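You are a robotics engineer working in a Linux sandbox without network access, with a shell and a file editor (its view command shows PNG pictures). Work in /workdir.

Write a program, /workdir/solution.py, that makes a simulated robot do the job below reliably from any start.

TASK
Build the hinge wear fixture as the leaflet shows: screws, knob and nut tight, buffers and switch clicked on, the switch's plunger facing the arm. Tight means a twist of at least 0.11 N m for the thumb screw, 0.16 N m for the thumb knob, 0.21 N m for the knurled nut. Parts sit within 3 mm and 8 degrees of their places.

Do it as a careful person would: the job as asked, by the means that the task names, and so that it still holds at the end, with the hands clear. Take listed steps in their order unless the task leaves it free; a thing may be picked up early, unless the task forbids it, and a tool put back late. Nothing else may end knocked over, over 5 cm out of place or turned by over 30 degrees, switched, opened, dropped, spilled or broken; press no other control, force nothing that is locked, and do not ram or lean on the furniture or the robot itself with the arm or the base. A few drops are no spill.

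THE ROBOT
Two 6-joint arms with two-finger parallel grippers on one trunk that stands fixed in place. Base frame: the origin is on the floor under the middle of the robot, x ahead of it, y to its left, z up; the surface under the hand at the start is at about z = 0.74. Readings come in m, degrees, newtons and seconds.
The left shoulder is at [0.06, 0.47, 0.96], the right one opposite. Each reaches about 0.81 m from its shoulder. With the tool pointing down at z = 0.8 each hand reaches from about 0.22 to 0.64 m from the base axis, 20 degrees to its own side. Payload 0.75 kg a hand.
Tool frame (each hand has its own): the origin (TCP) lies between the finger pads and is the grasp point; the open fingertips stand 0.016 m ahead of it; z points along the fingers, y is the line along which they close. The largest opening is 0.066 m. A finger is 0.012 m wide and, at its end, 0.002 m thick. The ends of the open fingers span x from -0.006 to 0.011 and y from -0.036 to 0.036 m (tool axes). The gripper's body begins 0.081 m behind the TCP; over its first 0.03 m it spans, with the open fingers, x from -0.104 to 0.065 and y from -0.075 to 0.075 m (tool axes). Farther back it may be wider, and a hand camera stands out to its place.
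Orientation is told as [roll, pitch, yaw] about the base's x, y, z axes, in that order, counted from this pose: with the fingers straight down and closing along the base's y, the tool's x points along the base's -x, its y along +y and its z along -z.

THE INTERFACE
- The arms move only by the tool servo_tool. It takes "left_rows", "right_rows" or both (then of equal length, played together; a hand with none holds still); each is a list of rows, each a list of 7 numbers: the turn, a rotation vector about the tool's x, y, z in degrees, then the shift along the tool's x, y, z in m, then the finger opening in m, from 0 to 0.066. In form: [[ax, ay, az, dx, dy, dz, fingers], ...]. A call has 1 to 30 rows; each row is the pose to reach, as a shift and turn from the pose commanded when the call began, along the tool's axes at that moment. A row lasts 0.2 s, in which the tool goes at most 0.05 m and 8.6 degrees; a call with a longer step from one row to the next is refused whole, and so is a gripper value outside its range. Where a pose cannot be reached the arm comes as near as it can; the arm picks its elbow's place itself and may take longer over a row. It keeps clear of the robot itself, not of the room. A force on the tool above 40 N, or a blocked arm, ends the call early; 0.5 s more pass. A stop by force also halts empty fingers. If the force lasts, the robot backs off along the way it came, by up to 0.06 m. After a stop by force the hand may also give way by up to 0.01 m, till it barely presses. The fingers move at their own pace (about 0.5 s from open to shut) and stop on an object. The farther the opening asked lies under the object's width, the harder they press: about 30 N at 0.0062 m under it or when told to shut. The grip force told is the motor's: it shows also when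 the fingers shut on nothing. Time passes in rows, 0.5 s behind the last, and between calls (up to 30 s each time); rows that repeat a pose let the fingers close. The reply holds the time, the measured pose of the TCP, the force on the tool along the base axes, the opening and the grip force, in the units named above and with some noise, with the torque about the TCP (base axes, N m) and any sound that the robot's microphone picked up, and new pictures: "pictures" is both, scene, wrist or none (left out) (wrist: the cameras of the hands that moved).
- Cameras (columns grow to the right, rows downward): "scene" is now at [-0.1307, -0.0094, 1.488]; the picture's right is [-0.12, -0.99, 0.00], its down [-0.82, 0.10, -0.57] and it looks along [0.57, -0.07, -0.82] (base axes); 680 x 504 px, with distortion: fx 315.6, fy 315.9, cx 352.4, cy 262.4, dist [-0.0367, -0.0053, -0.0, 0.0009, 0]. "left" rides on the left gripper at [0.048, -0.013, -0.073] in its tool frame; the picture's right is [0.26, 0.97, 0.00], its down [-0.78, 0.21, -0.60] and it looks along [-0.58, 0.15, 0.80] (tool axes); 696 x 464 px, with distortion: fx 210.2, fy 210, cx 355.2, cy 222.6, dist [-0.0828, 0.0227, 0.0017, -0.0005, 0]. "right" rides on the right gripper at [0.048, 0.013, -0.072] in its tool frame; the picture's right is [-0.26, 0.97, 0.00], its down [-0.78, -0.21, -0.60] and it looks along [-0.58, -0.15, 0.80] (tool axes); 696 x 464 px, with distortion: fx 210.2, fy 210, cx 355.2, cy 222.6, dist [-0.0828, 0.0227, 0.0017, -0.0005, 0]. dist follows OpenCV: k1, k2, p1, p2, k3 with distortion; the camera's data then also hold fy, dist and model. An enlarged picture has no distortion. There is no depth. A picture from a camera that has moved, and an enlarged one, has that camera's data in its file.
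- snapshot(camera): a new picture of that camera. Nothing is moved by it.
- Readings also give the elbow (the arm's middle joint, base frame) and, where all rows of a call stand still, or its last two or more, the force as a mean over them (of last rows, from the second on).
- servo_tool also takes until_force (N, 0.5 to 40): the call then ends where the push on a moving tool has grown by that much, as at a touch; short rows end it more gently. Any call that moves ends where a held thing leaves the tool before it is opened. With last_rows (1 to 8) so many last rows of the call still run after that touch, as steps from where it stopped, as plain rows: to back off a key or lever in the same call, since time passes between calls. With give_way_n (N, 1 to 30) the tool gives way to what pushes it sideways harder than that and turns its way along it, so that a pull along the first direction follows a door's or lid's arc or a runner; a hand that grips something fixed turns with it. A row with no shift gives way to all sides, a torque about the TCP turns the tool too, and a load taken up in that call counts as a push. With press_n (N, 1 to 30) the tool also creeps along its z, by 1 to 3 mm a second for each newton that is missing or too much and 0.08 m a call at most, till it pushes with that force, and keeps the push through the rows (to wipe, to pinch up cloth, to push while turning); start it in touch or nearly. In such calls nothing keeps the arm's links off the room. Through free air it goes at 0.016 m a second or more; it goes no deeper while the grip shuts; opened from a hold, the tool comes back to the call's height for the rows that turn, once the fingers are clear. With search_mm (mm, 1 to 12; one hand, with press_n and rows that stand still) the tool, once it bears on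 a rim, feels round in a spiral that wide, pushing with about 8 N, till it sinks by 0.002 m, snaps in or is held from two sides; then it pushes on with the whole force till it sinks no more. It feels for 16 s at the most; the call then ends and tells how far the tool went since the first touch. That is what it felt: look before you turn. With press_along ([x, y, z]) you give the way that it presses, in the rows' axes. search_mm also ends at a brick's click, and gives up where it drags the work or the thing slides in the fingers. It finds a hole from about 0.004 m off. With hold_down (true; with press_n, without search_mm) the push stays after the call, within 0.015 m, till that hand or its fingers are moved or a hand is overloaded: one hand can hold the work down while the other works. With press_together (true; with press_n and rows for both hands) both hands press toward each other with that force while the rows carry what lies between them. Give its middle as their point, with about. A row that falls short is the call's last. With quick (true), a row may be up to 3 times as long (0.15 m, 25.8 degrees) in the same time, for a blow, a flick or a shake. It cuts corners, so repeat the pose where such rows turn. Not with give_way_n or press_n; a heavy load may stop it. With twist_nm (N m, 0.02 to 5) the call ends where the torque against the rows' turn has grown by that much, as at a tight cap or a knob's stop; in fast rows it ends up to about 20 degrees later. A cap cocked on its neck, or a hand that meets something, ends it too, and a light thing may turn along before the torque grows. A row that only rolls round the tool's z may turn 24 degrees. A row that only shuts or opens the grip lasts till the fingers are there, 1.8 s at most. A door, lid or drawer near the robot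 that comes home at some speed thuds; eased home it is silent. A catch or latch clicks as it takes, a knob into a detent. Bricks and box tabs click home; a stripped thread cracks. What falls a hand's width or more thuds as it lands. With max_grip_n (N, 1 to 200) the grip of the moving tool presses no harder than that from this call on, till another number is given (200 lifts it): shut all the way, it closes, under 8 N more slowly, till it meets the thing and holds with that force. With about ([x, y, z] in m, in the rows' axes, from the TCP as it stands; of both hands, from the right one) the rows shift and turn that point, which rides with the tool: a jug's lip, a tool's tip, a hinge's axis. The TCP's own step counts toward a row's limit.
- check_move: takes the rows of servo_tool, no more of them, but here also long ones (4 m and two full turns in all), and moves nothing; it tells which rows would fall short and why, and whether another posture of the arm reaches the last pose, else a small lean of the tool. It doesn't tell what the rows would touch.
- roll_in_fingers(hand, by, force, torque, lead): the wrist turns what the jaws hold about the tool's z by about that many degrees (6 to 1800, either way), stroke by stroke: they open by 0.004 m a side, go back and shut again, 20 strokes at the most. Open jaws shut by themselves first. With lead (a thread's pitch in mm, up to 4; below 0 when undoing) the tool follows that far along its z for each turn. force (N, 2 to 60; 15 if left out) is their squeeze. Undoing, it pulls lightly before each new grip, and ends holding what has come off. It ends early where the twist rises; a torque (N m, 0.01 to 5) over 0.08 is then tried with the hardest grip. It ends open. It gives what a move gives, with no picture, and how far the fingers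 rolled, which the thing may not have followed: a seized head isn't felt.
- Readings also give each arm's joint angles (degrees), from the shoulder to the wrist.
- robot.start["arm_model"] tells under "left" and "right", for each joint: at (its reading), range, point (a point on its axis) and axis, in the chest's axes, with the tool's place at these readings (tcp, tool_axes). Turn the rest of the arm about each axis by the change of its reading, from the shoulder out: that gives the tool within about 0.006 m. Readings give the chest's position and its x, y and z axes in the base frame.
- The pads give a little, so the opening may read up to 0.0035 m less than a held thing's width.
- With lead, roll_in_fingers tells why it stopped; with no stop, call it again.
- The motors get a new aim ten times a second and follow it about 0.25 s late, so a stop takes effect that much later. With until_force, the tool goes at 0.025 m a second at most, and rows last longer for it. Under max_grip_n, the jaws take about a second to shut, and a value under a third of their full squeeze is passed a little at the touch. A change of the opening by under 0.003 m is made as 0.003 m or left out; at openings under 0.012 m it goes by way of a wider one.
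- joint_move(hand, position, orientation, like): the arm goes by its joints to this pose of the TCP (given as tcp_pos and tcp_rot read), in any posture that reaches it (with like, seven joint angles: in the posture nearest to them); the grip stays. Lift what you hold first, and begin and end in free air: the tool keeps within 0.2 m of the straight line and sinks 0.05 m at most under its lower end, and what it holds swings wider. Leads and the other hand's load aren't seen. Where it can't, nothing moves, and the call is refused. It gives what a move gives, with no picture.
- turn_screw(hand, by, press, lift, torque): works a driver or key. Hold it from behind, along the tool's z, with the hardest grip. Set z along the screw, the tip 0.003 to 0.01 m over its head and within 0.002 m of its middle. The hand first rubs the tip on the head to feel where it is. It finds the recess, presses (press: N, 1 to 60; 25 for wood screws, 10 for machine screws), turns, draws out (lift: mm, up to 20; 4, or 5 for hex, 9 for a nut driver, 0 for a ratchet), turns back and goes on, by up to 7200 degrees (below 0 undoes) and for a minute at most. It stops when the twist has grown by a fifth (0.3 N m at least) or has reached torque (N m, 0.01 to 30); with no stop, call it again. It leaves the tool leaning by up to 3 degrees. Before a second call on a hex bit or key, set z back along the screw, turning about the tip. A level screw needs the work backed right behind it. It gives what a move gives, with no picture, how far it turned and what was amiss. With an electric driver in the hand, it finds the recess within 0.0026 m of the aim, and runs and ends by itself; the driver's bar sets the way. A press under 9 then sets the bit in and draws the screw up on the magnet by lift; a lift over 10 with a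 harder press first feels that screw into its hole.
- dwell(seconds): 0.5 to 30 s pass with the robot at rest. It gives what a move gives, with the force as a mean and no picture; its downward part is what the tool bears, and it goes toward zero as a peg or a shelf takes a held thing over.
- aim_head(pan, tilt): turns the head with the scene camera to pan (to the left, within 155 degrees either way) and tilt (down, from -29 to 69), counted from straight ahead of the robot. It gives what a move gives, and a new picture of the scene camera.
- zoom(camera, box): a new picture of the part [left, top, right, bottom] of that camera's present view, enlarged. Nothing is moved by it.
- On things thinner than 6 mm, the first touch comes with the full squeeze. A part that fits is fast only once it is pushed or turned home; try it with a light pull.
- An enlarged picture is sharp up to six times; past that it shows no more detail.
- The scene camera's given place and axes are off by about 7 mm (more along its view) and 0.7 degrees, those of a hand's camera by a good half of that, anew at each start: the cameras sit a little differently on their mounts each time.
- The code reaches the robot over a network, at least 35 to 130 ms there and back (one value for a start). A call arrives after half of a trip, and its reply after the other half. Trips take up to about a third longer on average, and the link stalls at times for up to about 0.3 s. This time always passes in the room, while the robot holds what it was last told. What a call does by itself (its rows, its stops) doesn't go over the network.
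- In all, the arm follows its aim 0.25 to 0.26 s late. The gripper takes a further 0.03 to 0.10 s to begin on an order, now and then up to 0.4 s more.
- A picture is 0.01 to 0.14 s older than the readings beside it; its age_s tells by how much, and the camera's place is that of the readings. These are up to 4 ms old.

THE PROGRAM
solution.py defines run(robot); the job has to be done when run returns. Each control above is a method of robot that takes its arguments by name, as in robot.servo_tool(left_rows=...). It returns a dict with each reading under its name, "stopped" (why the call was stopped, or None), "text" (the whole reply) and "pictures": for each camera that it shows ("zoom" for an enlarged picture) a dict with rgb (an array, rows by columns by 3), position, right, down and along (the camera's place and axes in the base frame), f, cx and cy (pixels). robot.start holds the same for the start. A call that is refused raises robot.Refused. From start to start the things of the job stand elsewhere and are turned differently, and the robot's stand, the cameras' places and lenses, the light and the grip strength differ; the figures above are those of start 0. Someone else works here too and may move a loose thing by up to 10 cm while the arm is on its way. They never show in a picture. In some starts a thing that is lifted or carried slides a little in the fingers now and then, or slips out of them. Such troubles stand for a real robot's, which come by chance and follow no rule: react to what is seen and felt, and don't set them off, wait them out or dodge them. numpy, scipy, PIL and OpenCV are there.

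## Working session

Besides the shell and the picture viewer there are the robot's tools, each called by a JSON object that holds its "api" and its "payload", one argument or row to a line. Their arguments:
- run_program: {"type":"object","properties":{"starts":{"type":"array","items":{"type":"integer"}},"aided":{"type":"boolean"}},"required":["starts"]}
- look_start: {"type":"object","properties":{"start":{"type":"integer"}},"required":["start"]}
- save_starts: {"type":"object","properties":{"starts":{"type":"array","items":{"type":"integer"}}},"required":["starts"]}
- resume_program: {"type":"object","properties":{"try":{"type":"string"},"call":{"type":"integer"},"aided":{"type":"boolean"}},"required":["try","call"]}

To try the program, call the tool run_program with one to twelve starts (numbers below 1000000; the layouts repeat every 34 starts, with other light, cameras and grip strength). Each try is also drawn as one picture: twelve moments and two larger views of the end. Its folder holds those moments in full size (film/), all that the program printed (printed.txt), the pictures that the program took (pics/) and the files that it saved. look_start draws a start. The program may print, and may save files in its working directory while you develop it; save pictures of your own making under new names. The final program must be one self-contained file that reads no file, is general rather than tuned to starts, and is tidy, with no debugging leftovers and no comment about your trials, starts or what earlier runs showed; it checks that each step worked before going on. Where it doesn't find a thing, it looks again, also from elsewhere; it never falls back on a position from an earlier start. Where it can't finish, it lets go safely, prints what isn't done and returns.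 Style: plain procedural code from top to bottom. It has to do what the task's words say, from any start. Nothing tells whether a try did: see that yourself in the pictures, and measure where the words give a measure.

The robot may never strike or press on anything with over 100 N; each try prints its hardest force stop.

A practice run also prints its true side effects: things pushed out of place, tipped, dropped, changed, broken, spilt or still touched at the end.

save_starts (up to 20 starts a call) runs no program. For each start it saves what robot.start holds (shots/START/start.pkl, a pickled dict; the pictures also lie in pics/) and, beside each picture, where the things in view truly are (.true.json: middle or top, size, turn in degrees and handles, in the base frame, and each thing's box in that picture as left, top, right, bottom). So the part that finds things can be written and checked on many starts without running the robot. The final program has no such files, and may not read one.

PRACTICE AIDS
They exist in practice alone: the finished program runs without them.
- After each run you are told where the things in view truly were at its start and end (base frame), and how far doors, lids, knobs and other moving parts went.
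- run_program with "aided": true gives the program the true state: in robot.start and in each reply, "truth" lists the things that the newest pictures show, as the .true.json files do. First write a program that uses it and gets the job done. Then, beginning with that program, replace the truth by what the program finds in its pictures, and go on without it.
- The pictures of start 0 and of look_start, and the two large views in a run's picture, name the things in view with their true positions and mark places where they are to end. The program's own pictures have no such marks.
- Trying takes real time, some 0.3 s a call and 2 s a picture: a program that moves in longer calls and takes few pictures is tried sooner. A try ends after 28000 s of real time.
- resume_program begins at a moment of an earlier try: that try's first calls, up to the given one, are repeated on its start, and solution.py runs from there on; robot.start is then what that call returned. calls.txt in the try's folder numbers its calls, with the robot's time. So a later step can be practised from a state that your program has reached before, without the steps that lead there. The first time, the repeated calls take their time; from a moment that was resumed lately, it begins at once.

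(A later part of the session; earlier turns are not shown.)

```bash
cd /workdir/src; cat p1_geom.py p2_shapes.py
```

```text
"""Builds the hinge wear fixture.

Lengths are in mm and angles in degrees. Poses are 4 x 4 matrices in the base frame, with z counted
from the table top. Things are found by fitting the outlines of their shapes to the pictures.
"""
from contextlib import suppress
from itertools import product
from types import SimpleNamespace as Record

import cv2
import numpy as np
from scipy.spatial import ConvexHull
from scipy.spatial.transform import Rotation

TABLE_HEIGHT = 740.0
HANDS = ("left", "right")
state = Record()


class Trouble(Exception):
    """A step did not work."""


class Blocked(Trouble):
    """An arm has met something."""


# ---------------------------------------------------------------------------------------- poses

def shift(x=0.0, y=0.0, z=0.0):
    x, y, z = np.broadcast_arrays(x, y, z)
    T = np.tile(np.eye(4), x.shape + (1, 1))
    T[..., 0, 3], T[..., 1, 3], T[..., 2, 3] = x, y, z
    return T


def turn(axis, angle):
    angle = np.radians(angle)
    i, j = {"x": (1, 2), "y": (2, 0), "z": (0, 1)}[axis]
    T = np.tile(np.eye(4), np.shape(angle) + (1, 1))
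    T[..., i, i] = T[..., j, j] = np.cos(angle)
    T[..., j, i], T[..., i, j] = np.sin(angle), -np.sin(angle)
    return T


def pose(R, position):
    T = shift(*position)
    T[:3, :3] = R
    return T


inverse = np.linalg.inv
length = np.linalg.norm


def moved(T, points):
    return np.asarray(points, float) @ T[:3, :3].T + T[:3, 3]


def from_twist(x):
    """The pose of a rotation vector and a shift."""
    return pose(Rotation.from_rotvec(x[:3], degrees=True).as_matrix(), x[3:])


def to_twist(T):
    return np.concatenate([Rotation.from_matrix(T[..., :3, :3]).as_rotvec(degrees=True), T[..., :3, 3]], -1)


def angle_between(a, b):
    return np.degrees(np.arctan2(length(np.cross(a, b), axis=-1), np.sum(a * b, -1)))


def lean(T):
    return angle_between(T[..., :3, 2], np.array([0, 0, 1.0]))


def heading(v):
    return np.degrees(np.arctan2(v[..., 1], v[..., 0]))


def wrapped(angle):
    return (angle + 180) % 360 - 180


def aligning(a, b):
    """The smallest rotation that takes the direction a to b."""
    axis = np.cross(a, b)
    return from_twist(np.r_[axis / max(length(axis), 1e-9) * angle_between(a, b), 0, 0, 0])


# --------------------------------------------------------------------------------------- shapes

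def solid(points, seen=True, opaque=True):
    """A convex piece of a shape."""
    points = np.asarray(points, float)
    hull = ConvexHull(points)
    faces = hull.equations
    edges = [(corners[k - 1], corners[k - 2], f, others[k])
             for f, (corners, others) in enumerate(zip(hull.simplices, hull.neighbors)) for k in range(3)
             if others[k] > f and faces[f, :3] @ faces[others[k], :3] < 1 - 1e-9]
    return Record(points=points, middle=points.mean(0), faces=faces, edges=np.array(edges), seen=seen,
                  opaque=opaque, planes=np.unique(faces.round(6), axis=0))


def mark(points, facing=1):
    """A closed line on a face that looks up or down, such as the rim of a hole."""
    return Record(points=points, middle=points.mean(0), planes=None, facing=facing, seen=True, opaque=False)


def box(x0, x1, y0, y1, z0, z1, bevel=0):
    if bevel:
        c = bevel
        return (box(x0, x1, y0 + c, y1 - c, z0 + c, z1 - c) + box(x0 + c, x1 - c, y0, y1, z0 + c, z1 - c)
                + box(x0 + c, x1 - c, y0 + c, y1 - c, z0, z1))
    return [(x, y, z) for x in (x0, x1) for y in (y0, y1) for z in (z0, z1)]


def circle(r, z, x=0, y=0):
    a = np.arange(32) * np.pi / 16
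    return np.c_[x + r * np.cos(a), y + r * np.sin(a), np.full(32, z)]


def cylinder(r, z0, z1, bevel=0, x=0, y=0):
    rings = [(r - bevel, z0), (r, z0 + bevel), (r, z1 - bevel), (r - bevel, z1)] if bevel else [(r, z0), (r, z1)]
    return np.vstack([circle(a, z, x, y) for a, z in rings])


def corners(shape):
    return np.vstack([piece.points for piece in shape])


def ring_shape(r, low, high, bore, hub=0):
    """A ring, perhaps on a narrower hub that goes down to z = 0."""
    shape = [solid(cylinder(r, low, high)), mark(circle(r, high)), mark(circle(bore, high)), mark(circle(r, low), -1)]
    if hub:
        return shape + [solid(cylinder(hub, 0.3, low + 0.5)), mark(circle(hub, 0.3), -1), mark(circle(bore, 0.3), -1)]
    return shape + [mark(circle(bore, low), -1)]


def rectangle(x0, x1, y, z):
    return mark(np.array([(x0, -y, z), (x1, -y, z), (x1, y, z), (x0, y, z)], float))


def finger_shape(opening):
    shape = []
    for side in (1, -1):
        g = opening / 2
        neck = [(-16.2, g + 3.9, -25), (16.3, g + 3.9, -25), (-16.2, g + 14, -25), (16.3, g + 20, -25)]
        shape.append(solid(np.array(box(-1.9, 8.1, g, g + 1.65, 15.7, 15.7) + neck) * [1, side, 1]))
    return shape


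def filled(low, high, step):
    """Points that fill the space between two rectangles, each given as x0, x1, y0, y1, z."""
    def spread(a, b, size):
        return np.linspace(a, b, int(abs(size) / step) + 2)
    return np.array([(x, y, z) for x0, x1, y0, y1, z in spread(low, high, high[4] - low[4])
                     for x in spread(x0, x1, x1 - x0) for y in spread(y0, y1, y1 - y0)])


def grip_at(point, width, flaw=0, spins=(0,)):
    """A place to grip a thing: the pads' middle, the width there, what it costs, the turns about the thing's z."""
    return Record(point=np.array(point, float), width=width, flaw=flaw, spins=spins)


def make_thing(name, colours, shape, grips=(), is_round=False, even=False):
    """A thing of the job. The first colour is that of its first piece, the last one that of the others.

    An even thing has two like ends.
    """
    solids = [piece for piece in shape if piece.planes is not None]
    bounds = [(piece.points.min(0), piece.points.max(0)) for piece in solids]
    cloud = np.vstack([filled([a[0], b[0], a[1], b[1], a[2]], [a[0], b[0], a[1], b[1], b[2]], 12) for a, b in bounds])
    return Record(name=name, colours=colours.split(), shape=shape, solids=solids, grips=grips,
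                  width=grips[0].width if grips else 0, round=is_round, even=even, stands="screw" not in name,
                  cloud=cloud, middle=(cloud.min(0) + cloud.max(0)) / 2, height=cloud[:, 2].max(),
                  T=None, base=None, guesses=[], sought_at=[])


def round_grips(width, heights):
    return [grip_at((0, 0, z), width, 5 * k) for k, z in enumerate(heights)]


def make_ring(name, colour, r, height, grip_heights, bore=4.55, hub=0, hub_height=0):
    shape = ring_shape(r, hub_height + 0.3, height - 0.3, bore, hub)
    ring = make_thing(name, colour, shape, round_grips(2 * r, grip_heights), True, even=not hub)
    ring.height = height
    return ring


def make_things():
    fixture = [solid(box(-155, 155, -75, 75, 1.7, 16.2, 2.8)),
               solid(box(-140.8, -53.2, -30.8, 30.8, 16, 42.5), opaque=False),
               solid(box(-140, -54, -30, 30, 16, 39.4), seen=False),
               solid(box(-3.3, 43.3, 37.7, 66.3, 16, 54.9)),
               solid(box(73.2, 97, -24.5, 24.5, 16, 61.6))]
    bracket = [solid(box(-62, 18, -27, 27, 0, 5, 0.5)), solid(cylinder(4, 4.5, 85, 1)), rectangle(-61.5, 17.5, 26.5, 5)]
    for side in (1, -1):
        fixture += [solid(box(73.2, 97, 19.8 * side, 25 * side, 61.6, 69)),
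                    solid(cylinder(7.85, 15, 55.2, 0.8, 128.1, 50 * side)),
                    solid(cylinder(3.85, 54, 67, 1, 128.1, 50 * side)), mark(circle(3, 39.5, -123, 20 * side))]
        bracket.append(mark(circle(3.8, 5, -48, 20 * side)))
    rack = [solid(box(-25, 195, -25, 75, 0, 8)), solid(cylinder(10.7, 7.5, 21, 0, 0, 50)), mark(circle(7.3, 21, 0, 50))]
    for x in (0, 60):
        rack.append(solid(box(x - 5.4, x + 5.4, -17.6, 17.6, 7.5, 16)))
    for x in (120, 170):
        rack += [solid(cylinder(5, 7.5, 25, 0, x)), mark(circle(3.4, 25, x))]
    door_arm = [solid(box(-20, 190, -17, 17, 0, 10)), solid(cylinder(4, 9.5, 65, 1, 160)), mark(circle(7.4, 10)),
                rectangle(-20, 190, 17, 10)]
    screw = [solid(cylinder(10, 12.9, 28, 1.45)), solid(cylinder(2.8, 0, 13.5, 1.2)), solid(cylinder(5.5, 12, 13.5)),
             mark(circle(8.5, 28)), mark(circle(5.5, 12), -1)]
    switch = [solid(box(-20, 20, -11, 11, 0, 27, 1.2)),
              solid(moved(shift(z=18) @ turn("x", 90), cylinder(5, 10, 21, 0.8)))]
    buffer = [solid(np.vstack([cylinder(11, 0, 18.7), circle(8.05, 21.7)])), mark(circle(8.05, 21.7)),
              mark(circle(4, 0), -1)]
    switch_grips = [grip_at((0, 2, 19), 40, 0, (90, 270))] + [grip_at((x, 0, 23), 22, 2, (0, 180)) for x in (-14.5, 14.5)]
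    things = [make_thing("fixture", "navy grey", fixture), make_thing("rack", "wood", rack),
              make_thing("bracket", "brass grey", bracket, [grip_at((0, 0, 55), 8, 0, range(0, 360, 15))]),
              make_thing("door arm", "grey grey", door_arm, [grip_at((90, 0, 8), 34, 0, [180])]),
              make_thing("switch", "green grey", switch, switch_grips),
              make_ring("black disc", "black", 28, 12, [9], 4.8), make_ring("silver disc", "grey", 23, 12, [9], 4.8),
              make_ring("gold disc", "gold/brass", 18, 12, [9], 4.8),
              make_ring("knob", "blue", 16.2, 16, (12, 7), 4.3, 9, 5.6),
              make_ring("nut", "black", 14.2, 16, (12, 7), 4.3, 8, 5.6),
              make_ring("bearing", "yellow/gold", 14, 14, [9.5]), make_ring("sleeve", "red", 9, 20, [10])]
    for which in ("first", "second"):
        things += [make_thing(which + " screw", "purple grey", screw, round_grips(19, (22, 17)), True),
                   make_thing(which + " buffer", "orange", buffer, round_grips(22, [11]), True)]
    things += [make_ring("thrust washer", "copper", 13, 4, (3, 7)), make_ring("top washer", "grey", 11, 4, (3, 7)),
               make_ring("bush", "grey", 12, 18.6, (17, 10), hub=7, hub_height=10.7)]
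    return {thing.name: thing for thing in things}
```

```bash
cd /workdir/src; cat p3_fit.py p4_arm.py
```

```text
# --------------------------------------------------------------------------- fitting to pictures

WIDE = (32, 24, 24, 16, 16, 12, 12, 8, 8, 6, 4, 2, 1.2, 1)


def make_view(rgb, T, f, centre):
    """A pinhole picture taken from the pose T."""
    soft = cv2.GaussianBlur(rgb.astype(np.float32), (0, 0), 0.8)
    r, g, b = cv2.split(soft)
    return Record(rgb=rgb, soft=soft, T=T, f=f, centre=np.array(centre, float), blockers=[],
                  layers=np.dstack([(r + g + b) / 3, r - b, 1.2 * g - 0.6 * (r + b)]))


def told_pose(picture):
    u, _, vt = np.linalg.svd(np.stack([picture["right"], picture["down"], picture["along"]], 1))
    return pose(u @ vt, np.array(picture["position"]) * 1000 - [0, 0, TABLE_HEIGHT])


def project(view, points):
    local = moved(inverse(view.T), points)
    return local[..., :2] / np.maximum(local[..., 2:], 1) * view.f + view.centre


def hidden(shape, eye, points, margin):
    """Which points the shape, grown by the margin, hides from the eye."""
    result = np.zeros(len(points), bool)
    for piece in shape:
        if piece.opaque:
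            normals, offsets = piece.planes[:, :3], piece.planes[:, 3] - margin
            a, b = normals @ eye + offsets, points @ normals.T + offsets
            crossing = a / np.where(a == b, 1e-9, a - b)
            enter = np.where(a > 0, np.where(b < 0, crossing, 2), 0).max(1)
            result |= enter < np.where((a <= 0) & (b > 0), crossing, 1).min(1)
    return result


def outline(shape, eye, step):
    """Points on the shape's visible outline, and the outline's outward normals as seen from the eye."""
    found = []
    for k, piece in enumerate(shape): #D
    #F for piece in shape:
        sight = eye - piece.middle
        if piece.planes is not None and piece.seen:
            front = piece.faces[:, :3] @ eye + piece.faces[:, 3] > 0
            first, second = piece.edges[front[piece.edges[:, 2]] != front[piece.edges[:, 3]], :2].T
        elif piece.planes is None and sight[2] * piece.facing > 0.2 * length(sight):
            first = np.arange(len(piece.points))
            second = np.roll(first, 1)
        else:
            continue
        a, b = piece.points[first], piece.points[second]
        normals = np.cross(a - eye, b - eye)
        spans = length(normals, axis=1) / length(a - eye, axis=1) / length(b - eye, axis=1)
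        normals *= np.sign(normals @ sight)[:, None]
        ends = np.cumsum(spans)
        places = np.arange(step / 2, ends[-1] if len(ends) else 0, step)
        i = np.searchsorted(ends, places)
        found.append(np.c_[b[i] + (a[i] - b[i]) * ((ends[i] - places) / spans[i])[:, None], normals[i]])
        found[-1] = np.c_[found[-1], np.full(len(i), k), second[i], first[i], (ends[i] - places) / spans[i]] #D
    found = np.vstack(found)
    found = found[~hidden(shape, eye, found[:, :3], -0.2)]
    state.raw = found #D
    return found[:, :3], found[:, 3:6]


def edge_profiles(view, shape, T, reach):
    """The picture's contrast across the shape's outline, up to reach pixels to either side."""
    M = inverse(view.T) @ T
    points, normals = outline(shape, inverse(M)[:3, 3], (3 if view.f < 800 else 5) / view.f)
    points = moved(T, points)
    pixels = project(view, points)
    keep = np.all((pixels > 3) & (pixels < np.array(view.rgb.shape[1::-1]) - 4), axis=1)
    for other, where, margin in view.blockers:
        back = inverse(where)
        keep[keep] = ~hidden(other, moved(back, view.T[:3, 3]), moved(back, points[keep]), margin)
    if keep.sum() < 8:
        return None
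    state.raw = state.raw[keep] #D
    points, pixels, normals = points[keep], pixels[keep], (normals[keep] @ M[:3, :3].T)[:, :2]
    normals /= length(normals, axis=1)[:, None]
    across = pixels[:, None] + normals[:, None] * np.arange(-reach - 1, reach + 2)[:, None]
    values = sum(cv2.remap(view.layers, (across + k * normals[:, None, ::-1] * [-1, 1]).astype(np.float32), None,
                           cv2.INTER_LINEAR, borderMode=cv2.BORDER_REPLICATE) for k in (-1.5, 0, 1.5)) / 3
    contrast = length(values[:, 2:] - values[:, :-2], axis=2) / (values[:, :, 0].mean(1)[:, None] + 40)
    local = moved(inverse(view.T), points)
    slopes = np.c_[normals, -(normals * local[:, :2]).sum(1) / local[:, 2]] * view.f / local[:, 2:]
    slopes = slopes @ view.T[:3, :3].T
    return Record(points=points, pixels=pixels, normals=normals, contrast=contrast, slopes=slopes)


def freedom(centre, turns, shifts, frame=np.eye(4)):
    """The likely errors of a pose: turns about the centre and shifts, along the frame's axes."""
    axes = frame[:3, :3].T
    turns, shifts = axes * np.reshape(turns, (-1, 1)), axes * np.reshape(shifts, (-1, 1))
    return np.vstack([np.c_[turns, np.cross(centre, np.radians(turns))], np.c_[0 * shifts, shifts]])


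def fit(view, shape, T, errors, search=0, widths=(6, 3, 1.5, 1)):
    """Moves the shape from the pose T, within its likely errors, onto the picture's edges."""
    def jacobian(edges):
        motions = np.cross(np.radians(errors[None, :, :3]), edges.points[:, None]) + errors[None, :, 3:]
        return np.einsum("nk,njk->nj", edges.slopes, motions)

    def stepped(T, dx):
        x = dx @ errors
        centre = T[:3, 3]
        return shift(*centre + x[3:] + np.cross(np.radians(x[:3]), centre)) @ from_twist(np.r_[x[:3], -0 * centre]) \
            @ shift(*-centre) @ T

    missed = Record(T=T, support=0.0, strength=0.0, count=0)
    x, unit = np.zeros(len(errors)), np.eye(len(errors))
    if search:
        edges = edge_profiles(view, shape, T, search)
        if edges is None:
            return missed
        votes = cv2.GaussianBlur(cv2.dilate(np.minimum(edges.contrast, 0.25), np.ones((1, 3))), (7, 1), 1.5)
        steps = np.linspace(-0.7 * search, 0.7 * search, min(2 * search, 41))
        steps = np.stack(np.meshgrid(steps, steps), -1).reshape(-1, 2)
        cells = np.clip(np.rint(steps @ edges.normals.T).astype(int) + search, 0, 2 * search)
        best = steps[votes[np.arange(len(votes)), cells].sum(1).argmax()]
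        J = jacobian(edges)
        x = np.linalg.solve(J.T @ J / 50 + unit, J.T @ (edges.normals @ best) / 50)
        T = stepped(T, x)
    for width in widths:
        reach = int(3 * width + 2)
        edges = edge_profiles(view, shape, T, reach)
        if edges is None:
            return missed
        a, b, c = edges.contrast[:, :-2], edges.contrast[:, 1:-1], edges.contrast[:, 2:]
        peak = (b > a) & (b >= c) & (b > 0.04)
        offsets = np.arange(1 - reach, reach) + 0.5 * peak * (a - c) / np.minimum(a - 2 * b + c, -1e-9)
        J, dx = jacobian(edges), 0 * x
        for _ in range(4):
            pull = peak * np.minimum(b, 0.3) * np.exp(-0.5 * ((offsets - (J @ dx)[:, None]) / width) ** 2)
            weights = pull.sum(1) / (pull.sum(1) + 0.05)
            misses = (pull * offsets).sum(1) / (pull.sum(1) + 1e-9)
            weighted = J.T * weights / (4 * width ** 2)
            dx = np.linalg.solve(weighted @ J + unit, weighted @ misses - x)
        x, T = x + dx, stepped(T, dx)
    return Record(T=T, support=np.mean(weights > 0.5), strength=weights.mean(), count=len(weights), strain=length(x),
                  edges=edges, weights=weights, J=J, r=misses - J @ dx, raw=state.raw, #D
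                  spread=errors.T @ inverse(weighted @ J + unit) @ errors)


def best_fit(fits):
    return max(fits, key=lambda found: found.support)


# ----------------------------------------------------------------------------------------- arms

SHOULDER = {"left": np.array([60, 470, 220.0]), "right": np.array([60, -470, 220.0])}
JOINT_SIGNS = {"left": np.array([-1, 1, 1, -1, 1, -1]), "right": np.ones(6)}
JOINT_AXES = "zyyzyz"
LINKS = [shift(), shift(60, 0, 300), shift(0, 0, 300), shift(), shift(), shift(0, 0, 199.4)]
UPPER_ARM, FOREARM, HAND_LENGTH = np.hypot(60, 300), 300.0, 199.4
TOOL_DOWN = turn("y", 180)
FULL_OPENING = 66.0
JOINT_GIVE = np.array([0.7, 0.19, 0.175, 1.5, 0.2, 6.6])  # degrees for each N m


def link_poses(hand, q):
    """The poses behind each of the six joints, and the tool's."""
    T, poses = shift(*SHOULDER[hand]), []
    for j in range(6):
        poses.append(T @ turn(JOINT_AXES[j], q[..., j]))
        T = poses[-1] @ LINKS[j]
    return poses + [T]


def forward(hand, q):
    return link_poses(hand, q)[6]


def backward(hand, T):
    """The joint angles for tool poses; NaN where they are out of reach."""
    wrist = T[..., :3, 3] - HAND_LENGTH * T[..., :3, 2] - SHOULDER[hand]
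    radius = length(wrist[..., :2], axis=-1)
    bend = (radius ** 2 + wrist[..., 2] ** 2 - UPPER_ARM ** 2 - FOREARM ** 2) / (2 * UPPER_ARM * FOREARM)
    bend = np.arccos(np.where(abs(bend) < 1, bend, np.nan))
    upper = np.arctan2(radius, wrist[..., 2]) - np.arctan2(FOREARM * np.sin(bend), UPPER_ARM + FOREARM * np.cos(bend))
    offset = np.degrees(np.arctan2(60, 300))
    q1, q2, q3 = heading(wrist), np.degrees(upper) - offset, np.degrees(bend) + offset
    R = turn("y", -q2 - q3) @ turn("z", -q1) @ T
    q5 = np.degrees(np.arccos(np.clip(R[..., 2, 2], -1, 1)))
    return np.stack([q1, q2, q3, heading(R[..., :2, 2]), q5, heading(R[..., 2, :2] * [-1, 1])], -1)


def jacobian(hand, q):
    """The tool's turn and shift for one degree of each joint."""
    poses = link_poses(hand, q)
    axes = np.array([T[:3, "xyz".index(axis)] for T, axis in zip(poses, JOINT_AXES)])
    levers = poses[6][:3, 3] - np.array([T[:3, 3] for T in poses[:6]])
    return np.vstack([axes.T, np.radians(np.cross(axes, levers)).T])


def weight_torques(q):
    """What the arm's own weight loads its joints with, in N m."""
    upper, fore = np.radians(q[..., 1]), np.radians(q[..., 1] + q[..., 2])
    roll, pitch = np.radians(q[..., 3]), np.radians(q[..., 4])
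    hand = 0.7 * (np.sin(fore) * np.cos(pitch) + np.cos(fore) * np.sin(pitch) * np.cos(roll))
    elbow = hand + 3.8 * np.sin(fore)
    shoulder = elbow + 20.6 * (0.06 * np.cos(upper) + 0.3 * np.sin(upper))
    wrist = 0.7 * (np.cos(fore) * np.sin(pitch) + np.sin(fore) * np.cos(pitch) * np.cos(roll))
    return np.stack([0 * upper, shoulder, elbow, -0.7 * np.sin(fore) * np.sin(pitch) * np.sin(roll), wrist,
                     0 * upper], -1)


def read_joints(hand, reply):
    """The joint angles, refined by the finer readings of the tool's and the elbow's place."""
    q = np.array(reply[hand + "_joint angles"])[[0, 1, 3, 4, 5, 6]] * JOINT_SIGNS[hand]
    poses, J = link_poses(hand, q), jacobian(hand, q)
    tool, elbow = (np.array(reply[hand + key]) * 1000 - [0, 0, TABLE_HEIGHT] for key in ("_tcp_pos", "_elbow"))
    R = Rotation.from_euler("xyz", reply[hand + "_tcp_rot"], degrees=True).as_matrix() @ TOOL_DOWN[:3, :3]
    swing = np.radians(np.cross(J[:3].T, poses[2][:3, 3] - SHOULDER[hand])).T * [1, 1, 0, 0, 0, 0]
    A = np.vstack([J[3:] / 0.1, swing / 0.1, J[:3] / 0.04, np.eye(6) / 0.04])
    b = np.r_[(tool - poses[6][:3, 3]) / 0.1, (elbow - poses[2][:3, 3]) / 0.1,
              Rotation.from_matrix(R @ poses[6][:3, :3].T).as_rotvec(degrees=True) / 0.04, np.zeros(6)]
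    return q + np.linalg.lstsq(A, b, rcond=None)[0]


def take_readings(reply):
    state.reply = reply
    state.clicked |= any(sound in reply["text"] for sound in ("snap", "click"))
    for hand, arm in state.arms.items():
        arm.q = read_joints(hand, reply)
        arm.gap = reply[hand + "_finger_gap"] * 1000
    return reply


def joint_errors(errors, q):
    return errors[6:12] + errors[12:18] * weight_torques(q)


def base_error(hand, errors):
    return shift(*SHOULDER[hand]) @ from_twist(errors[:6]) @ shift(*-SHOULDER[hand])


def true_tool(hand, q=None, errors=None):
    """Where the tool really is at the given, else the present, joint readings."""
    arm = state.arms[hand]
    q, errors = arm.q if q is None else q, arm.errors if errors is None else errors
    return base_error(hand, errors) @ forward(hand, q + joint_errors(errors, q))


def joints_for(hand, T):
    """The joint readings at which the tool really is at the poses T."""
    errors = state.arms[hand].errors
    q = backward(hand, inverse(base_error(hand, errors)) @ T)
    return q - joint_errors(errors, q - errors[6:12])


def droop(q):
    """How far the joints come to rest beyond their command, friction aside."""
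    return np.array([0, 0.15, 0.115, 0.7, 0.6, 0]) * weight_torques(q)


def friction(q):
    """How far the joints trail their command by friction."""
    return np.array([0.08, 0.3, 0.15, 0.14, 0.16, 0.17]) + np.array([0, 0.07, 0.075, 0, 0, 0]) * abs(weight_torques(q))


def bend(hand, q, force):
    """How far the joints' commands have to lie beyond their place for the tool to push with the force."""
    return JOINT_GIVE * (np.degrees(force) / 1000 @ jacobian(hand, q)[3:])


def send(commands, openings=None, **options):
    """Plays lists of joint commands, one row each, for one or both hands. Only a twist may stop them."""
    for first in range(0, len(next(iter(commands.values()))), 30):
        rows = {}
        for hand, path in commands.items():
            arm, path = state.arms[hand], np.array(path[first:first + 30])
            steps = to_twist(inverse(forward(hand, arm.command)) @ forward(hand, path)) / [1, 1, 1, 1000, 1000, 1000]
            gaps = openings[first:first + 30] if openings else [arm.opening] * len(path)
            rows[hand + "_rows"] = [step + [gap / 1000] for step, gap in zip(steps.tolist(), gaps)]
        reply = take_readings(state.robot.servo_tool(**rows, **options))
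        for hand, path in commands.items():
            state.arms[hand].command = path[first:first + 30][-1]
            state.arms[hand].opening = rows[hand + "_rows"][-1][6] * 1000
        log("send", {h: (state.arms[h].command, state.arms[h].q) for h in commands}, options, reply) #D
        if reply["stopped"] or "out of reach" in reply["text"]:
            for hand in commands:
                anchor(hand)
            if reply["stopped"] and "torque grew" not in reply["stopped"]:
                raise (Trouble if "left the tool" in reply["stopped"] else Blocked)(reply["stopped"])
            break
    return reply


def spaced(hand, commands, speed):
    """Rows from the present command through the given ones, at that share of the top speed."""
    rows, last = [], state.arms[hand].command
    for q in commands:
        line = np.linspace(last, q, 9)
        T = forward(hand, line)
        steps = to_twist(inverse(T[:-1]) @ T[1:])
        size = 8 * max(length(steps[:, :3], axis=1).max() / 8.2, length(steps[:, 3:], axis=1).max() / 47)
        rows += list(np.linspace(last, q, int(size / speed) + 2)[1:])
        last = q
    return rows


def aimed(start, goals):
    """Joint commands that bring the joints from start through the goals in spite of droop and friction."""
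    goals = np.array(goals)
    ways = np.clip(np.diff(np.vstack([start, goals]), axis=0) / 0.12, -1, 1)
    return goals - droop(goals) + ways * friction(goals)


def travel(hand, goals, speed=0.8):
    """Moves through joint readings."""
    rows = spaced(hand, aimed(state.arms[hand].q, goals), speed)
    send({hand: rows + rows[-1:]})


def relax(hand):
    """Stops pushing."""
    travel(hand, [state.arms[hand].q], 0.3)


def anchor(hand):
    """Commands the present pose anew, so that the command is known again."""
    arm = state.arms[hand]
    arm.command = arm.q - droop(arm.q)
    T = forward(hand, arm.command)
    angles = Rotation.from_matrix((T @ TOOL_DOWN)[:3, :3]).as_euler("xyz", degrees=True)
    take_readings(state.robot.joint_move(hand=hand, position=((T[:3, 3] + [0, 0, TABLE_HEIGHT]) / 1000).tolist(),
                                         orientation=angles.tolist(), like=list(state.reply[hand + "_joint angles"])))


def set_opening(hand, opening):
    arm = state.arms[hand]
    arm.opening = min(opening, FULL_OPENING)
    send({hand: [arm.command] * 3})


def parking(hand):
    return backward(hand, shift(300, 500 if hand == "left" else -500, 310) @ TOOL_DOWN)


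# -------------------------------------------------------------------------------- hand cameras

def camera_pose(hand, q=None, errors=None):
    arm = state.arms[hand]
    errors = arm.errors if errors is None else errors
    return true_tool(hand, q, errors) @ from_twist(errors[18:]) @ arm.mount


def zoomed(camera, bounds, T=None):
    picture = state.robot.zoom(camera=camera, box=[float(x) for x in bounds])["pictures"]["zoom"]
    log("zoom", camera, picture) #D
    return make_view(picture["rgb"], told_pose(picture) if T is None else T, picture["f"],
                     (picture["cx"], picture["cy"]))


def hand_view(hand, points, border):
    """An enlarged picture from the hand's camera around the points, with the fingers marked as in the way."""
    arm = state.arms[hand]
    lens, size = arm.lens, np.array(arm.lens.rgb.shape[1::-1])
    lens.T = camera_pose(hand)
    pixels = project(lens, points)
    low, high = np.clip(pixels.min(0) - border, 0, size), np.clip(pixels.max(0) + border, 0, size)
    half = size / 2 * np.clip(np.max((high - low) / size), 1 / 5, 1)
    middle = np.clip((low + high) / 2, half, size - half)
    view = zoomed(hand, np.r_[middle - half, middle + half], lens.T)
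    view.blockers.append((finger_shape(arm.gap) + finger_roots(arm.gap), true_tool(hand), 1.5))
    return view


def finger_roots(opening):
    g = opening / 2
    return [solid(np.array(box(-16, 18, g + 3, g + 21, -25, -25) + box(-27, 27, g, g + 30, -81, -48)) * [1, side, 1])
            for side in (1, -1)]


def start_up(robot):
    state.robot, state.arms, state.things, state.clicked = robot, {}, make_things(), False
    state.fixture, state.scene_error = state.things["fixture"], np.eye(4)
    state.chance, state.setbacks, state.room = np.random.default_rng(0), 0, None
    for hand in HANDS:
        q, picture = read_joints(hand, robot.start), robot.start["pictures"][hand]
        state.arms[hand] = Record(errors=np.zeros(24), opening=FULL_OPENING, held=None,
                                  mount=inverse(forward(hand, q)) @ told_pose(picture),
                                  lens=make_view(picture["rgb"], None, picture["f"], (picture["cx"], picture["cy"])))
    take_readings(robot.start)
    for hand in HANDS:
        anchor(hand)
        travel(hand, [parking(hand)])
```

```bash
cd /workdir/src; cat p5_calib.py p6_plan.py
```

```text
# ---------------------------------------------------------------------------------- calibration

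# The likely errors of an arm: its base, its joint readings, their growth with load, its camera's mount.
ARM_ERRORS = np.r_[0.4, 0.4, 0.3, 5, 5, 6, 0.01, 0.8, 0.8, 1.5, 1.5, 4,
                   0.001, 0.05, 0.08, 0.2, 0.2, 0.001, 0.5, 0.5, 0.5, 3, 3, 3]


def tool_poses(bearing, tilt, spin):
    """Tool orientations whose fingers lean by tilt from straight down toward the bearing."""
    return turn("z", bearing) @ turn("y", 180 - np.asarray(tilt)) @ turn("z", spin)


def grid(*values):
    return [v.ravel() for v in np.meshgrid(*values, indexing="ij")]


def comfortable(q):
    """Whether joint angles keep away from the limits and from the stretched postures."""
    with np.errstate(invalid="ignore"):
        return np.all((q > [-110, -50, 27, -100, 14, -162]) & (q < [110, 67.5, 150, 100, 118, 162]), axis=-1)


def sighting(view, found, T, slack):
    """A fit of a thing whose pose is T, with the weights of its errors in the camera's frame."""
    to_camera = inverse(view.T)
    R, p = to_camera[:3, :3], to_camera[:3, 3]
    change = np.block([[R, np.zeros((3, 3))], [np.radians(np.cross(p, R.T).T), R]])
    noise = change @ found.spread @ change.T + np.diag(np.repeat(slack, 3) ** 2)
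    return Record(seen=to_camera @ found.T, weights=inverse(np.linalg.cholesky(noise)))


def solve_calibration():
    """Finds the errors of both arms and the fixture's pose that explain all sightings best."""
    def unpack(x):
        errors = dict(zip(HANDS, x[:48].reshape(2, 24) * ARM_ERRORS))
        return errors, state.first_guess @ from_twist(np.array([0, 0, 3, 20, 20, 0]) * x[[48, 48, 48, 49, 50, 48]])

    def residuals(x):
        errors, fixture = unpack(x)
        result = [x]
        for hand, arm in state.arms.items():
            mount = from_twist(errors[hand][18:]) @ arm.mount
            result.append(arm.fingers.weights @ to_twist(arm.fingers.seen @ mount))
            if arm.sightings:
                cameras = camera_pose(hand, np.array([s.q for s in arm.sightings]), errors[hand])
                misses = to_twist(np.array([s.seen for s in arm.sightings]) @ inverse(fixture) @ cameras)
                misses = np.einsum("nij,nj->ni", np.array([s.weights for s in arm.sightings]), misses)
                result.append(misses.ravel())
        return np.concatenate(result)

    x = state.calibration
    for repeat in range(3):
        r = residuals(x)
        J = np.array([residuals(x + 1e-4 * step) - r for step in np.eye(len(x))]).T / 1e-4
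        sizes = np.mean(r[len(x):].reshape(-1, 6) ** 2, 1) if repeat else np.zeros((len(r) - len(x)) // 6)
        trust = np.r_[np.ones(len(x)), np.repeat(1 + sizes / 4, 6) ** -0.5]
        x = x - np.linalg.lstsq(J * trust[:, None], r * trust, rcond=None)[0]
    state.calibration = x
    state.calres = residuals(x) #D
    errors, state.fixture.T = unpack(x)
    for hand, arm in state.arms.items():
        arm.errors = errors[hand]


def sight_fingers(hand):
    set_opening(hand, 30)
    T, shape = true_tool(hand), finger_shape(state.arms[hand].gap)
    view = hand_view(hand, moved(T, corners(shape)), 10)
    view.blockers = []
    found = fit(view, shape, T, freedom(T[:3, 3], 0.5, 3), search=40, widths=(8, 4, 2, 1, 1))
    show("fingers", view, found) #D
    state.arms[hand].fingers = sighting(view, found, T, (0.1, 0.5))


def calibration_postures(hand, count):
    """Postures as unlike each other as can be, from which the hand's camera sees the fixture."""
    target = moved(state.fixture.T, [0, 0, 30])
    side, tilt, spin, distance = grid((-50, -25, 0, 25, 50), (0, 15, 30, 45, 60), range(-135, 136, 45), (230, 300, 400))
    T = tool_poses(heading(target - SHOULDER[hand]) + side, tilt, spin)
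    sight = state.arms[hand].mount[:3, 3] + distance[:, None] * [-0.17, 0, 0.985]
    T[:, :3, 3] = target - np.einsum("nij,nj->ni", T[:, :3, :3], sight)
    q = joints_for(hand, T)
    body = np.array([T @ [x, y, -100, 1] for x in (-104, 65) for y in (-75, 75)])
    free = (T[:, 2, 3] > 150) & (body[..., 2].min(0) > 150) & (body[..., 0].max(0) < target[0] + 60)
    q = q[comfortable(q) & free & (abs(q[:, 3]) < 60) & (T[:, 1, 3] * np.sign(SHOULDER[hand][1]) > -80)]
    scaled = q * [2, 2, 1.5, 1, 1.5, 0.6]
    chosen = [np.argmin(length(scaled - scaled.mean(0), axis=1))]
    while len(chosen) < count:
        chosen.append(np.argmax(length(scaled[:, None] - scaled[chosen], axis=2).min(1)))
    return [q[chosen[0]]] + sorted(q[chosen[1:]], key=lambda angles: angles[5])


def calibrate():
    """Learns the errors of both arms from pictures of the fixture."""
    fixture = state.fixture
    state.first_guess, state.calibration = fixture.T, np.zeros(51)
    for hand, arm in state.arms.items():
        arm.sightings = []
        sight_fingers(hand)
        arm.opening = FULL_OPENING
    solve_calibration()
    for hand, arm in state.arms.items():
        for q in calibration_postures(hand, 10):
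            travel(hand, [q])
            view = hand_view(hand, moved(fixture.T, corners(fixture.shape)), 25)
            errors = np.vstack([freedom(view.T[:3, 3], 3, 10), freedom(fixture.T[:3, 3], 1, 3)])
            found = Record(support=0)
            for roll, search in ((0, 0), (0, 70), (5, 0), (-5, 0), (5, 70), (-5, 70)):
                if found.support < 0.8:
                    start = view.T @ turn("z", roll) @ inverse(view.T) @ fixture.T
                    found = best_fit([found, fit(view, fixture.shape, start, errors, search, WIDE)])
            show("calibration", view, found) #D
            if found.support > 0.7 and found.count > 100:
                arm.sightings.append(sighting(view, found, fixture.T, (0.06, 0.25)))
                arm.sightings[-1].q = arm.q
                solve_calibration()
        travel(hand, [parking(hand)])
        if len(arm.sightings) < 4:
            raise Trouble(f"the {hand} hand's camera does not make out the fixture")


# ------------------------------------------------------------------------------------- planning

MAP_SIZE = (1520, 740)
PAD = np.array([3.1, 0, 10])
FINGER_END = filled([-1.9, 8.1, 0, 1.7, 15.7], [-16.2, 16.3, 3.9, 18, -25], 5)
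FINGER_ROOT = np.vstack([filled([-18, 19, 3, 20, -30], [-27, 27, 0, 28, -48], 10),
                         filled([-27, 27, 0, 28, -58], [-22, 22, 0, 28, -80], 12)])
GRIPPER_BODY = np.vstack([filled([*sides, z0], [*sides, z1], 18) for *sides, z0, z1 in (
    (-22, 22, -75, 75, -81, -110), (-104, -35, -26, 26, -85, -135), (30, 65, -28, 28, -68, -100),
    (-35, 35, -35, 35, -125, -230))])


def map_pixels(points):
    """Where points lie in the map of the table, which has a pixel for each mm."""
    return [760, 880] - np.asarray(points)[..., 1::-1]


def map_cells(points):
    pixels = np.clip(map_pixels(points), 0, np.array(MAP_SIZE) - 1).astype(int)
    return pixels[..., 1], pixels[..., 0]


def paint(image, pixels, value):
    return cv2.fillConvexPoly(image, cv2.convexHull(np.rint(pixels).astype(np.int32)), value)


def height_map(things):
    heights = np.zeros(MAP_SIZE[::-1], np.float32)
    for points in sorted((moved(thing.T, piece.points) for thing in things for piece in thing.solids),
                         key=lambda points: points[:, 2].max()):
        paint(heights, map_pixels(points), round(points[:, 2].max()))
    return heights


def placed(*left_out):
    """The things whose places are known."""
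    return [thing for thing in state.things.values()
            if thing.T is not None and not any(thing is other for other in left_out)]


def map_room(*left_out, obstacles=None):
    """Maps, for each height, how far it is sideways to the nearest obstacle."""
    heights = np.maximum(height_map(obstacles or placed(*left_out)), state.surroundings)
    state.levels = np.unique(heights)
    state.room = np.array([np.minimum(cv2.distanceTransform((heights < level).astype(np.uint8), cv2.DIST_L2, 3), 99)
                           for level in np.r_[state.levels, np.inf]], np.uint8)


def room(poses, points, margin=0.0):
    """The least sideways room that the points have in each of the poses, with a margin all round."""
    points = np.einsum("nij,kj->nki", poses[:, :3, :3], points, optimize=True) + poses[:, None, :3, 3]
    layers = np.searchsorted(state.levels, points[..., 2] - margin)
    return state.room[(layers, *map_cells(points))].min(1) - float(margin)


def pair(points, opening):
    points = points + [0, opening / 2, 0]
    return np.vstack([points, points * [1, -1, 1]])


def gripper_room(tools, opening):
    return np.min([room(tools, pair(FINGER_END, opening)), room(tools, pair(FINGER_ROOT, opening), 2),
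                   room(tools, GRIPPER_BODY, 7)], axis=0)


def crowding(free):
    return np.where(free < 1, np.inf, (np.maximum(14 - free, 0) / 6) ** 2)


def posture_costs(hand, tools, rise):
    """How awkward it is for the arm to be at the tool poses and to rise from them."""
    low, high = joints_for(hand, tools), joints_for(hand, shift(z=rise) @ tools)
    strain = np.maximum(45 - np.minimum(low[:, 2], high[:, 2]), 0) / 14
    strain = np.c_[strain, np.maximum(abs(low - [0, 0, 0, 0, 70, 0]) - [90, 90, 140, 40, 35, 130], 0) / 25]
    return np.where(comfortable(low) & comfortable(high), (strain ** 2).sum(1), np.inf)


def tool_costs(tools, openings, rise, steepest=0.1):
    """What it costs each hand to be at the tool poses; infinite where it cannot, or the fingers close too steeply."""
    tilts, slopes = 180 - lean(tools), abs(tools[..., 2, 1])
    costs = np.full((2,) + tilts.shape, np.inf)
    level = (slopes < steepest) & (tilts < 62)
    for k, hand in enumerate(HANDS):
        costs[k][level] = posture_costs(hand, tools[level], rise) + (tilts[level] / 40) ** 2 + 25 * slopes[level] ** 2
    for opening in set(np.ravel(openings)):
        reached = np.isfinite(costs).any(0) & (openings == opening)
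        chunks = np.array_split(tools[reached], 1 + reached.sum() // 1000)
        costs[:, reached] += crowding(np.concatenate([gripper_room(chunk, opening) for chunk in chunks]))
    return costs + state.chance.uniform(0, state.setbacks, costs.shape)


def grasps(thing):
    """The tool poses, in the thing's frame, that hold it without running into it, their widths and their flaws."""
    found, planes = [], [piece.planes for piece in thing.solids]
    for grip in thing.grips:
        slant, spin = grid([*range(-170, 181, 10), -15, 15], grip.spins)
        points = np.vstack([pair(np.vstack([FINGER_END, FINGER_ROOT]), grip.width + 9), GRIPPER_BODY])
        for T in shift(*grip.point) @ turn("z", spin) @ turn("y", 180 - slant) @ shift(*-PAD):
            if all((moved(T, points) @ p[:, :3].T + p[:, 3]).max(1).min() > 3.5 for p in planes):
                end_on = max(abs(angle_between(T[:3, :3] @ [-0.48, 0, 0.88], np.array([0, 0, 1.0])) - 90) - 55, 0)
                found.append((T, grip.width, grip.flaw + (end_on / 10) ** 2 * (0.05 if thing.stands else 1)))
    if thing.round:
        found += [(shift(*thing.middle) @ turn("x", side) @ shift(*-PAD), thing.height, 0) for side in (90, -90)]
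    return [np.array(column) for column in zip(*found)]


def widened(width, spare):
    return np.minimum(width + spare, FULL_OPENING)


def holds(thing, poses, choices, openings, rise, steepest=0.1):
    """For each pose of the thing, hand and grasp: the least cost, and the tool pose that has it."""
    spins = turn("z", np.arange(0, 360, 15) if thing.round else [0])
    tools = poses[:, None, None] @ spins[:, None] @ choices
    costs = tool_costs(tools, openings, rise, steepest).transpose(1, 2, 0, 3)
    best = tools[np.arange(len(poses))[:, None, None], costs.argmin(1), np.arange(len(choices))]
    return costs.min(1).reshape(len(poses), -1), best.reshape(len(poses), -1, 4, 4)


def upside_down(thing):
    return shift(z=thing.height) @ turn("y", 180)


def resting_places(thing):
    """Free places on the table to set the thing down in, and what each costs."""
    spots = shift(*grid(range(300, 700, 20), range(-600, 601, 20), 0))
    reach = np.min([length(spots[:, :2, 3] - SHOULDER[hand][:2], axis=1) for hand in HANDS], axis=0)
    spots = spots[(reach > 340) & (reach < 700) & (room(spots, np.array([[0, 0, 1.0]])) > 25 + min(thing.width, 40) / 2)]
    yaws = turn("z", np.arange(0, 360, 30))
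    ways = [np.eye(4)] * thing.stands if thing.round else list(yaws @ shift(*-thing.middle[:2]))
    if thing.name == "switch" and lean(thing.T) > 120:
        ways += list(yaws @ shift(z=11) @ turn("x", -90) @ shift(z=-thing.middle[2]))
    if thing.round and (not thing.stands or lean(thing.T) > 120):
        ways += list(yaws @ shift(z=thing.width / 2) @ turn("y", 90) @ shift(z=-thing.middle[2]))
    if thing.round and lean(thing.T) > 120:
        ways.append(upside_down(thing))
    places = spots[:, None] @ np.array(ways)
    flat, foot = places.reshape(-1, 4, 4), thing.cloud
    points = np.einsum("nij,kj->nki", flat[:, :3, :3], foot) + flat[:, None, :3, 3]
    free = np.minimum(state.room[1], state.spare)[map_cells(points)].min(1)
    costs = crowding(free - 15.0).reshape(places.shape[:2])
    costs += 2 * (lean(places) > 45) + length(spots[:, None, :2, 3] - thing.T[:2, 3], axis=2) / 300
    usable = np.flatnonzero(np.isfinite(costs).any(1))
    if not len(usable):
        raise Trouble("there is no room on the table")
    xy = spots[usable, :2, 3]
    chosen = [np.argmin(length(xy - [400, 0], axis=1))]
    for _ in range(35):
        chosen.append(np.argmax(length(xy[:, None] - xy[chosen], axis=2).min(1) / (250 + abs(xy[:, 1]))))
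    chosen = np.unique(usable[chosen])
    usable = np.isfinite(costs[chosen])
    return places[chosen][usable], costs[chosen][usable]


def route(thing, seat, aside):
    """The first move of the cheapest way to bring the thing to the seat, if need be by way of the table.

    With aside, the move has to end on the table.
    """
    task, (choices, widths, flaws) = STEPS[thing.name], grasps(thing)
    ends = shift(z=max(task.stop, 3)) @ np.array([seat, seat @ upside_down(thing)][:1 + thing.even])
    map_room(thing, obstacles=aside and built_before(thing, seat))
    last, last_tools = holds(thing, ends, choices, widened(widths, 6), task.depth + 20 - task.stop)
    map_room(thing)
    first, first_tools = holds(thing, thing.T[None], choices, widened(widths, 10), 45, 0.6)
    first, last = first[0] + 2 * np.tile(widths != thing.width, 2), last + np.tile(flaws, 2)
    if aside:
        last += np.repeat([4 * (seat[1, 3] * SHOULDER[hand][1] < 0) for hand in HANDS], len(choices))
    places, costs, tools, to_go = ends, last, last_tools, np.zeros(len(ends))
    if aside or (first + last).min() > 6:
        spots, extra = resting_places(thing)
        more, more_tools = holds(thing, spots, choices, widened(widths, 10), 45)
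        places, costs, tools = np.vstack([ends, spots]), np.vstack([last, more]), np.vstack([last_tools, more_tools])
        to_go = np.r_[to_go, (100 if aside else np.inf) + extra]
        for _ in range(3):
            onward = (more + (costs + to_go[:, None]).min(0)).min(1)
            to_go[len(ends):] = np.minimum(to_go[len(ends):], onward + extra + 6)
        to_go[:len(ends)] = np.inf if aside else 0
    total = first + costs + to_go[:, None]
    place, grasp = np.unravel_index(total.argmin(), total.shape)
    if not np.isfinite(total.min()):
        raise Trouble(f"there is no way to take the {thing.name} to its place")
    say("route", thing.name, HANDS[grasp // len(choices)], "final" if place < len(ends) else places[place][:3, 3], "tilt", (180 - lean(first_tools[0, grasp])).round(), (180 - lean(tools[place, grasp])).round(), "grip", moved(choices[grasp % len(choices)], PAD), "costs", np.array([first[grasp], costs[place, grasp], to_go[place]])) #D
    return Record(hand=HANDS[grasp // len(choices)], pick=first_tools[0, grasp], put=tools[place, grasp],
                  width=widths[grasp % len(choices)], place=places[place], final=place < len(ends))


def cheapest(tools, costs):
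    """The hand and the tool pose with the least cost."""
    if not np.isfinite(costs.min()):
        raise Trouble("neither hand has the reach and the room")
    hand, k = np.unravel_index(costs.argmin(), costs.shape)
    return HANDS[hand], tools[k]


def go_to(hand, goal):
    """Moves to the joint readings through free air."""
    arm = state.arms[hand]
    map_room(arm.held)
    paths = []
    for start_lift, end_lift, drawn_in in zip(*grid((0, 6, 12, 20), (0, 6, 12, 20), (0, 1))):
        a, b = arm.q - [0, start_lift, 0, 0, 0, 0], goal - [0, end_lift, 0, 0, 0, 0]
        middle = (a + b) / 2
        middle[1:3] = np.array([-5, 95]) if drawn_in else middle[1:3]
        path = np.array([arm.q, a, middle, b, goal])
        tools = true_tool(hand, np.linspace(path[:-1], path[1:], 9).reshape(-1, 6))
        low = shift(z=-12) @ tools
        free = gripper_room(low, arm.gap)
        if arm.held:
            free = np.minimum(free, room(low @ arm.grip, arm.held.cloud))
        steps = length(np.diff(tools[:, :3, 3].reshape(9, 4, 3), axis=0), axis=2)
        danger = (np.maximum(25 - free, 0) / 8) ** 2
        paths.append(((danger.reshape(9, 4)[1:] * (steps + 1)).sum() + steps.sum() + 3 * (start_lift + end_lift), path))
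    path = min(paths, key=lambda entry: entry[0])[1]
    travel(hand, [q for q, before in zip(path[1:], path) if length(q - before) > 0] or [goal], 0.7)
    anchor(hand)


def park(*hands):
    for hand in hands:
        if length(state.arms[hand].q - parking(hand)) > 5:
            go_to(hand, parking(hand))


def bring_over(hand, T):
    """Parks the other hand and takes this one to the tool pose."""
    park(*set(HANDS) - {hand})
    goal = joints_for(hand, T)
    if np.isnan(goal).any():
        raise Trouble("a place is out of reach")
    go_to(hand, goal)
```

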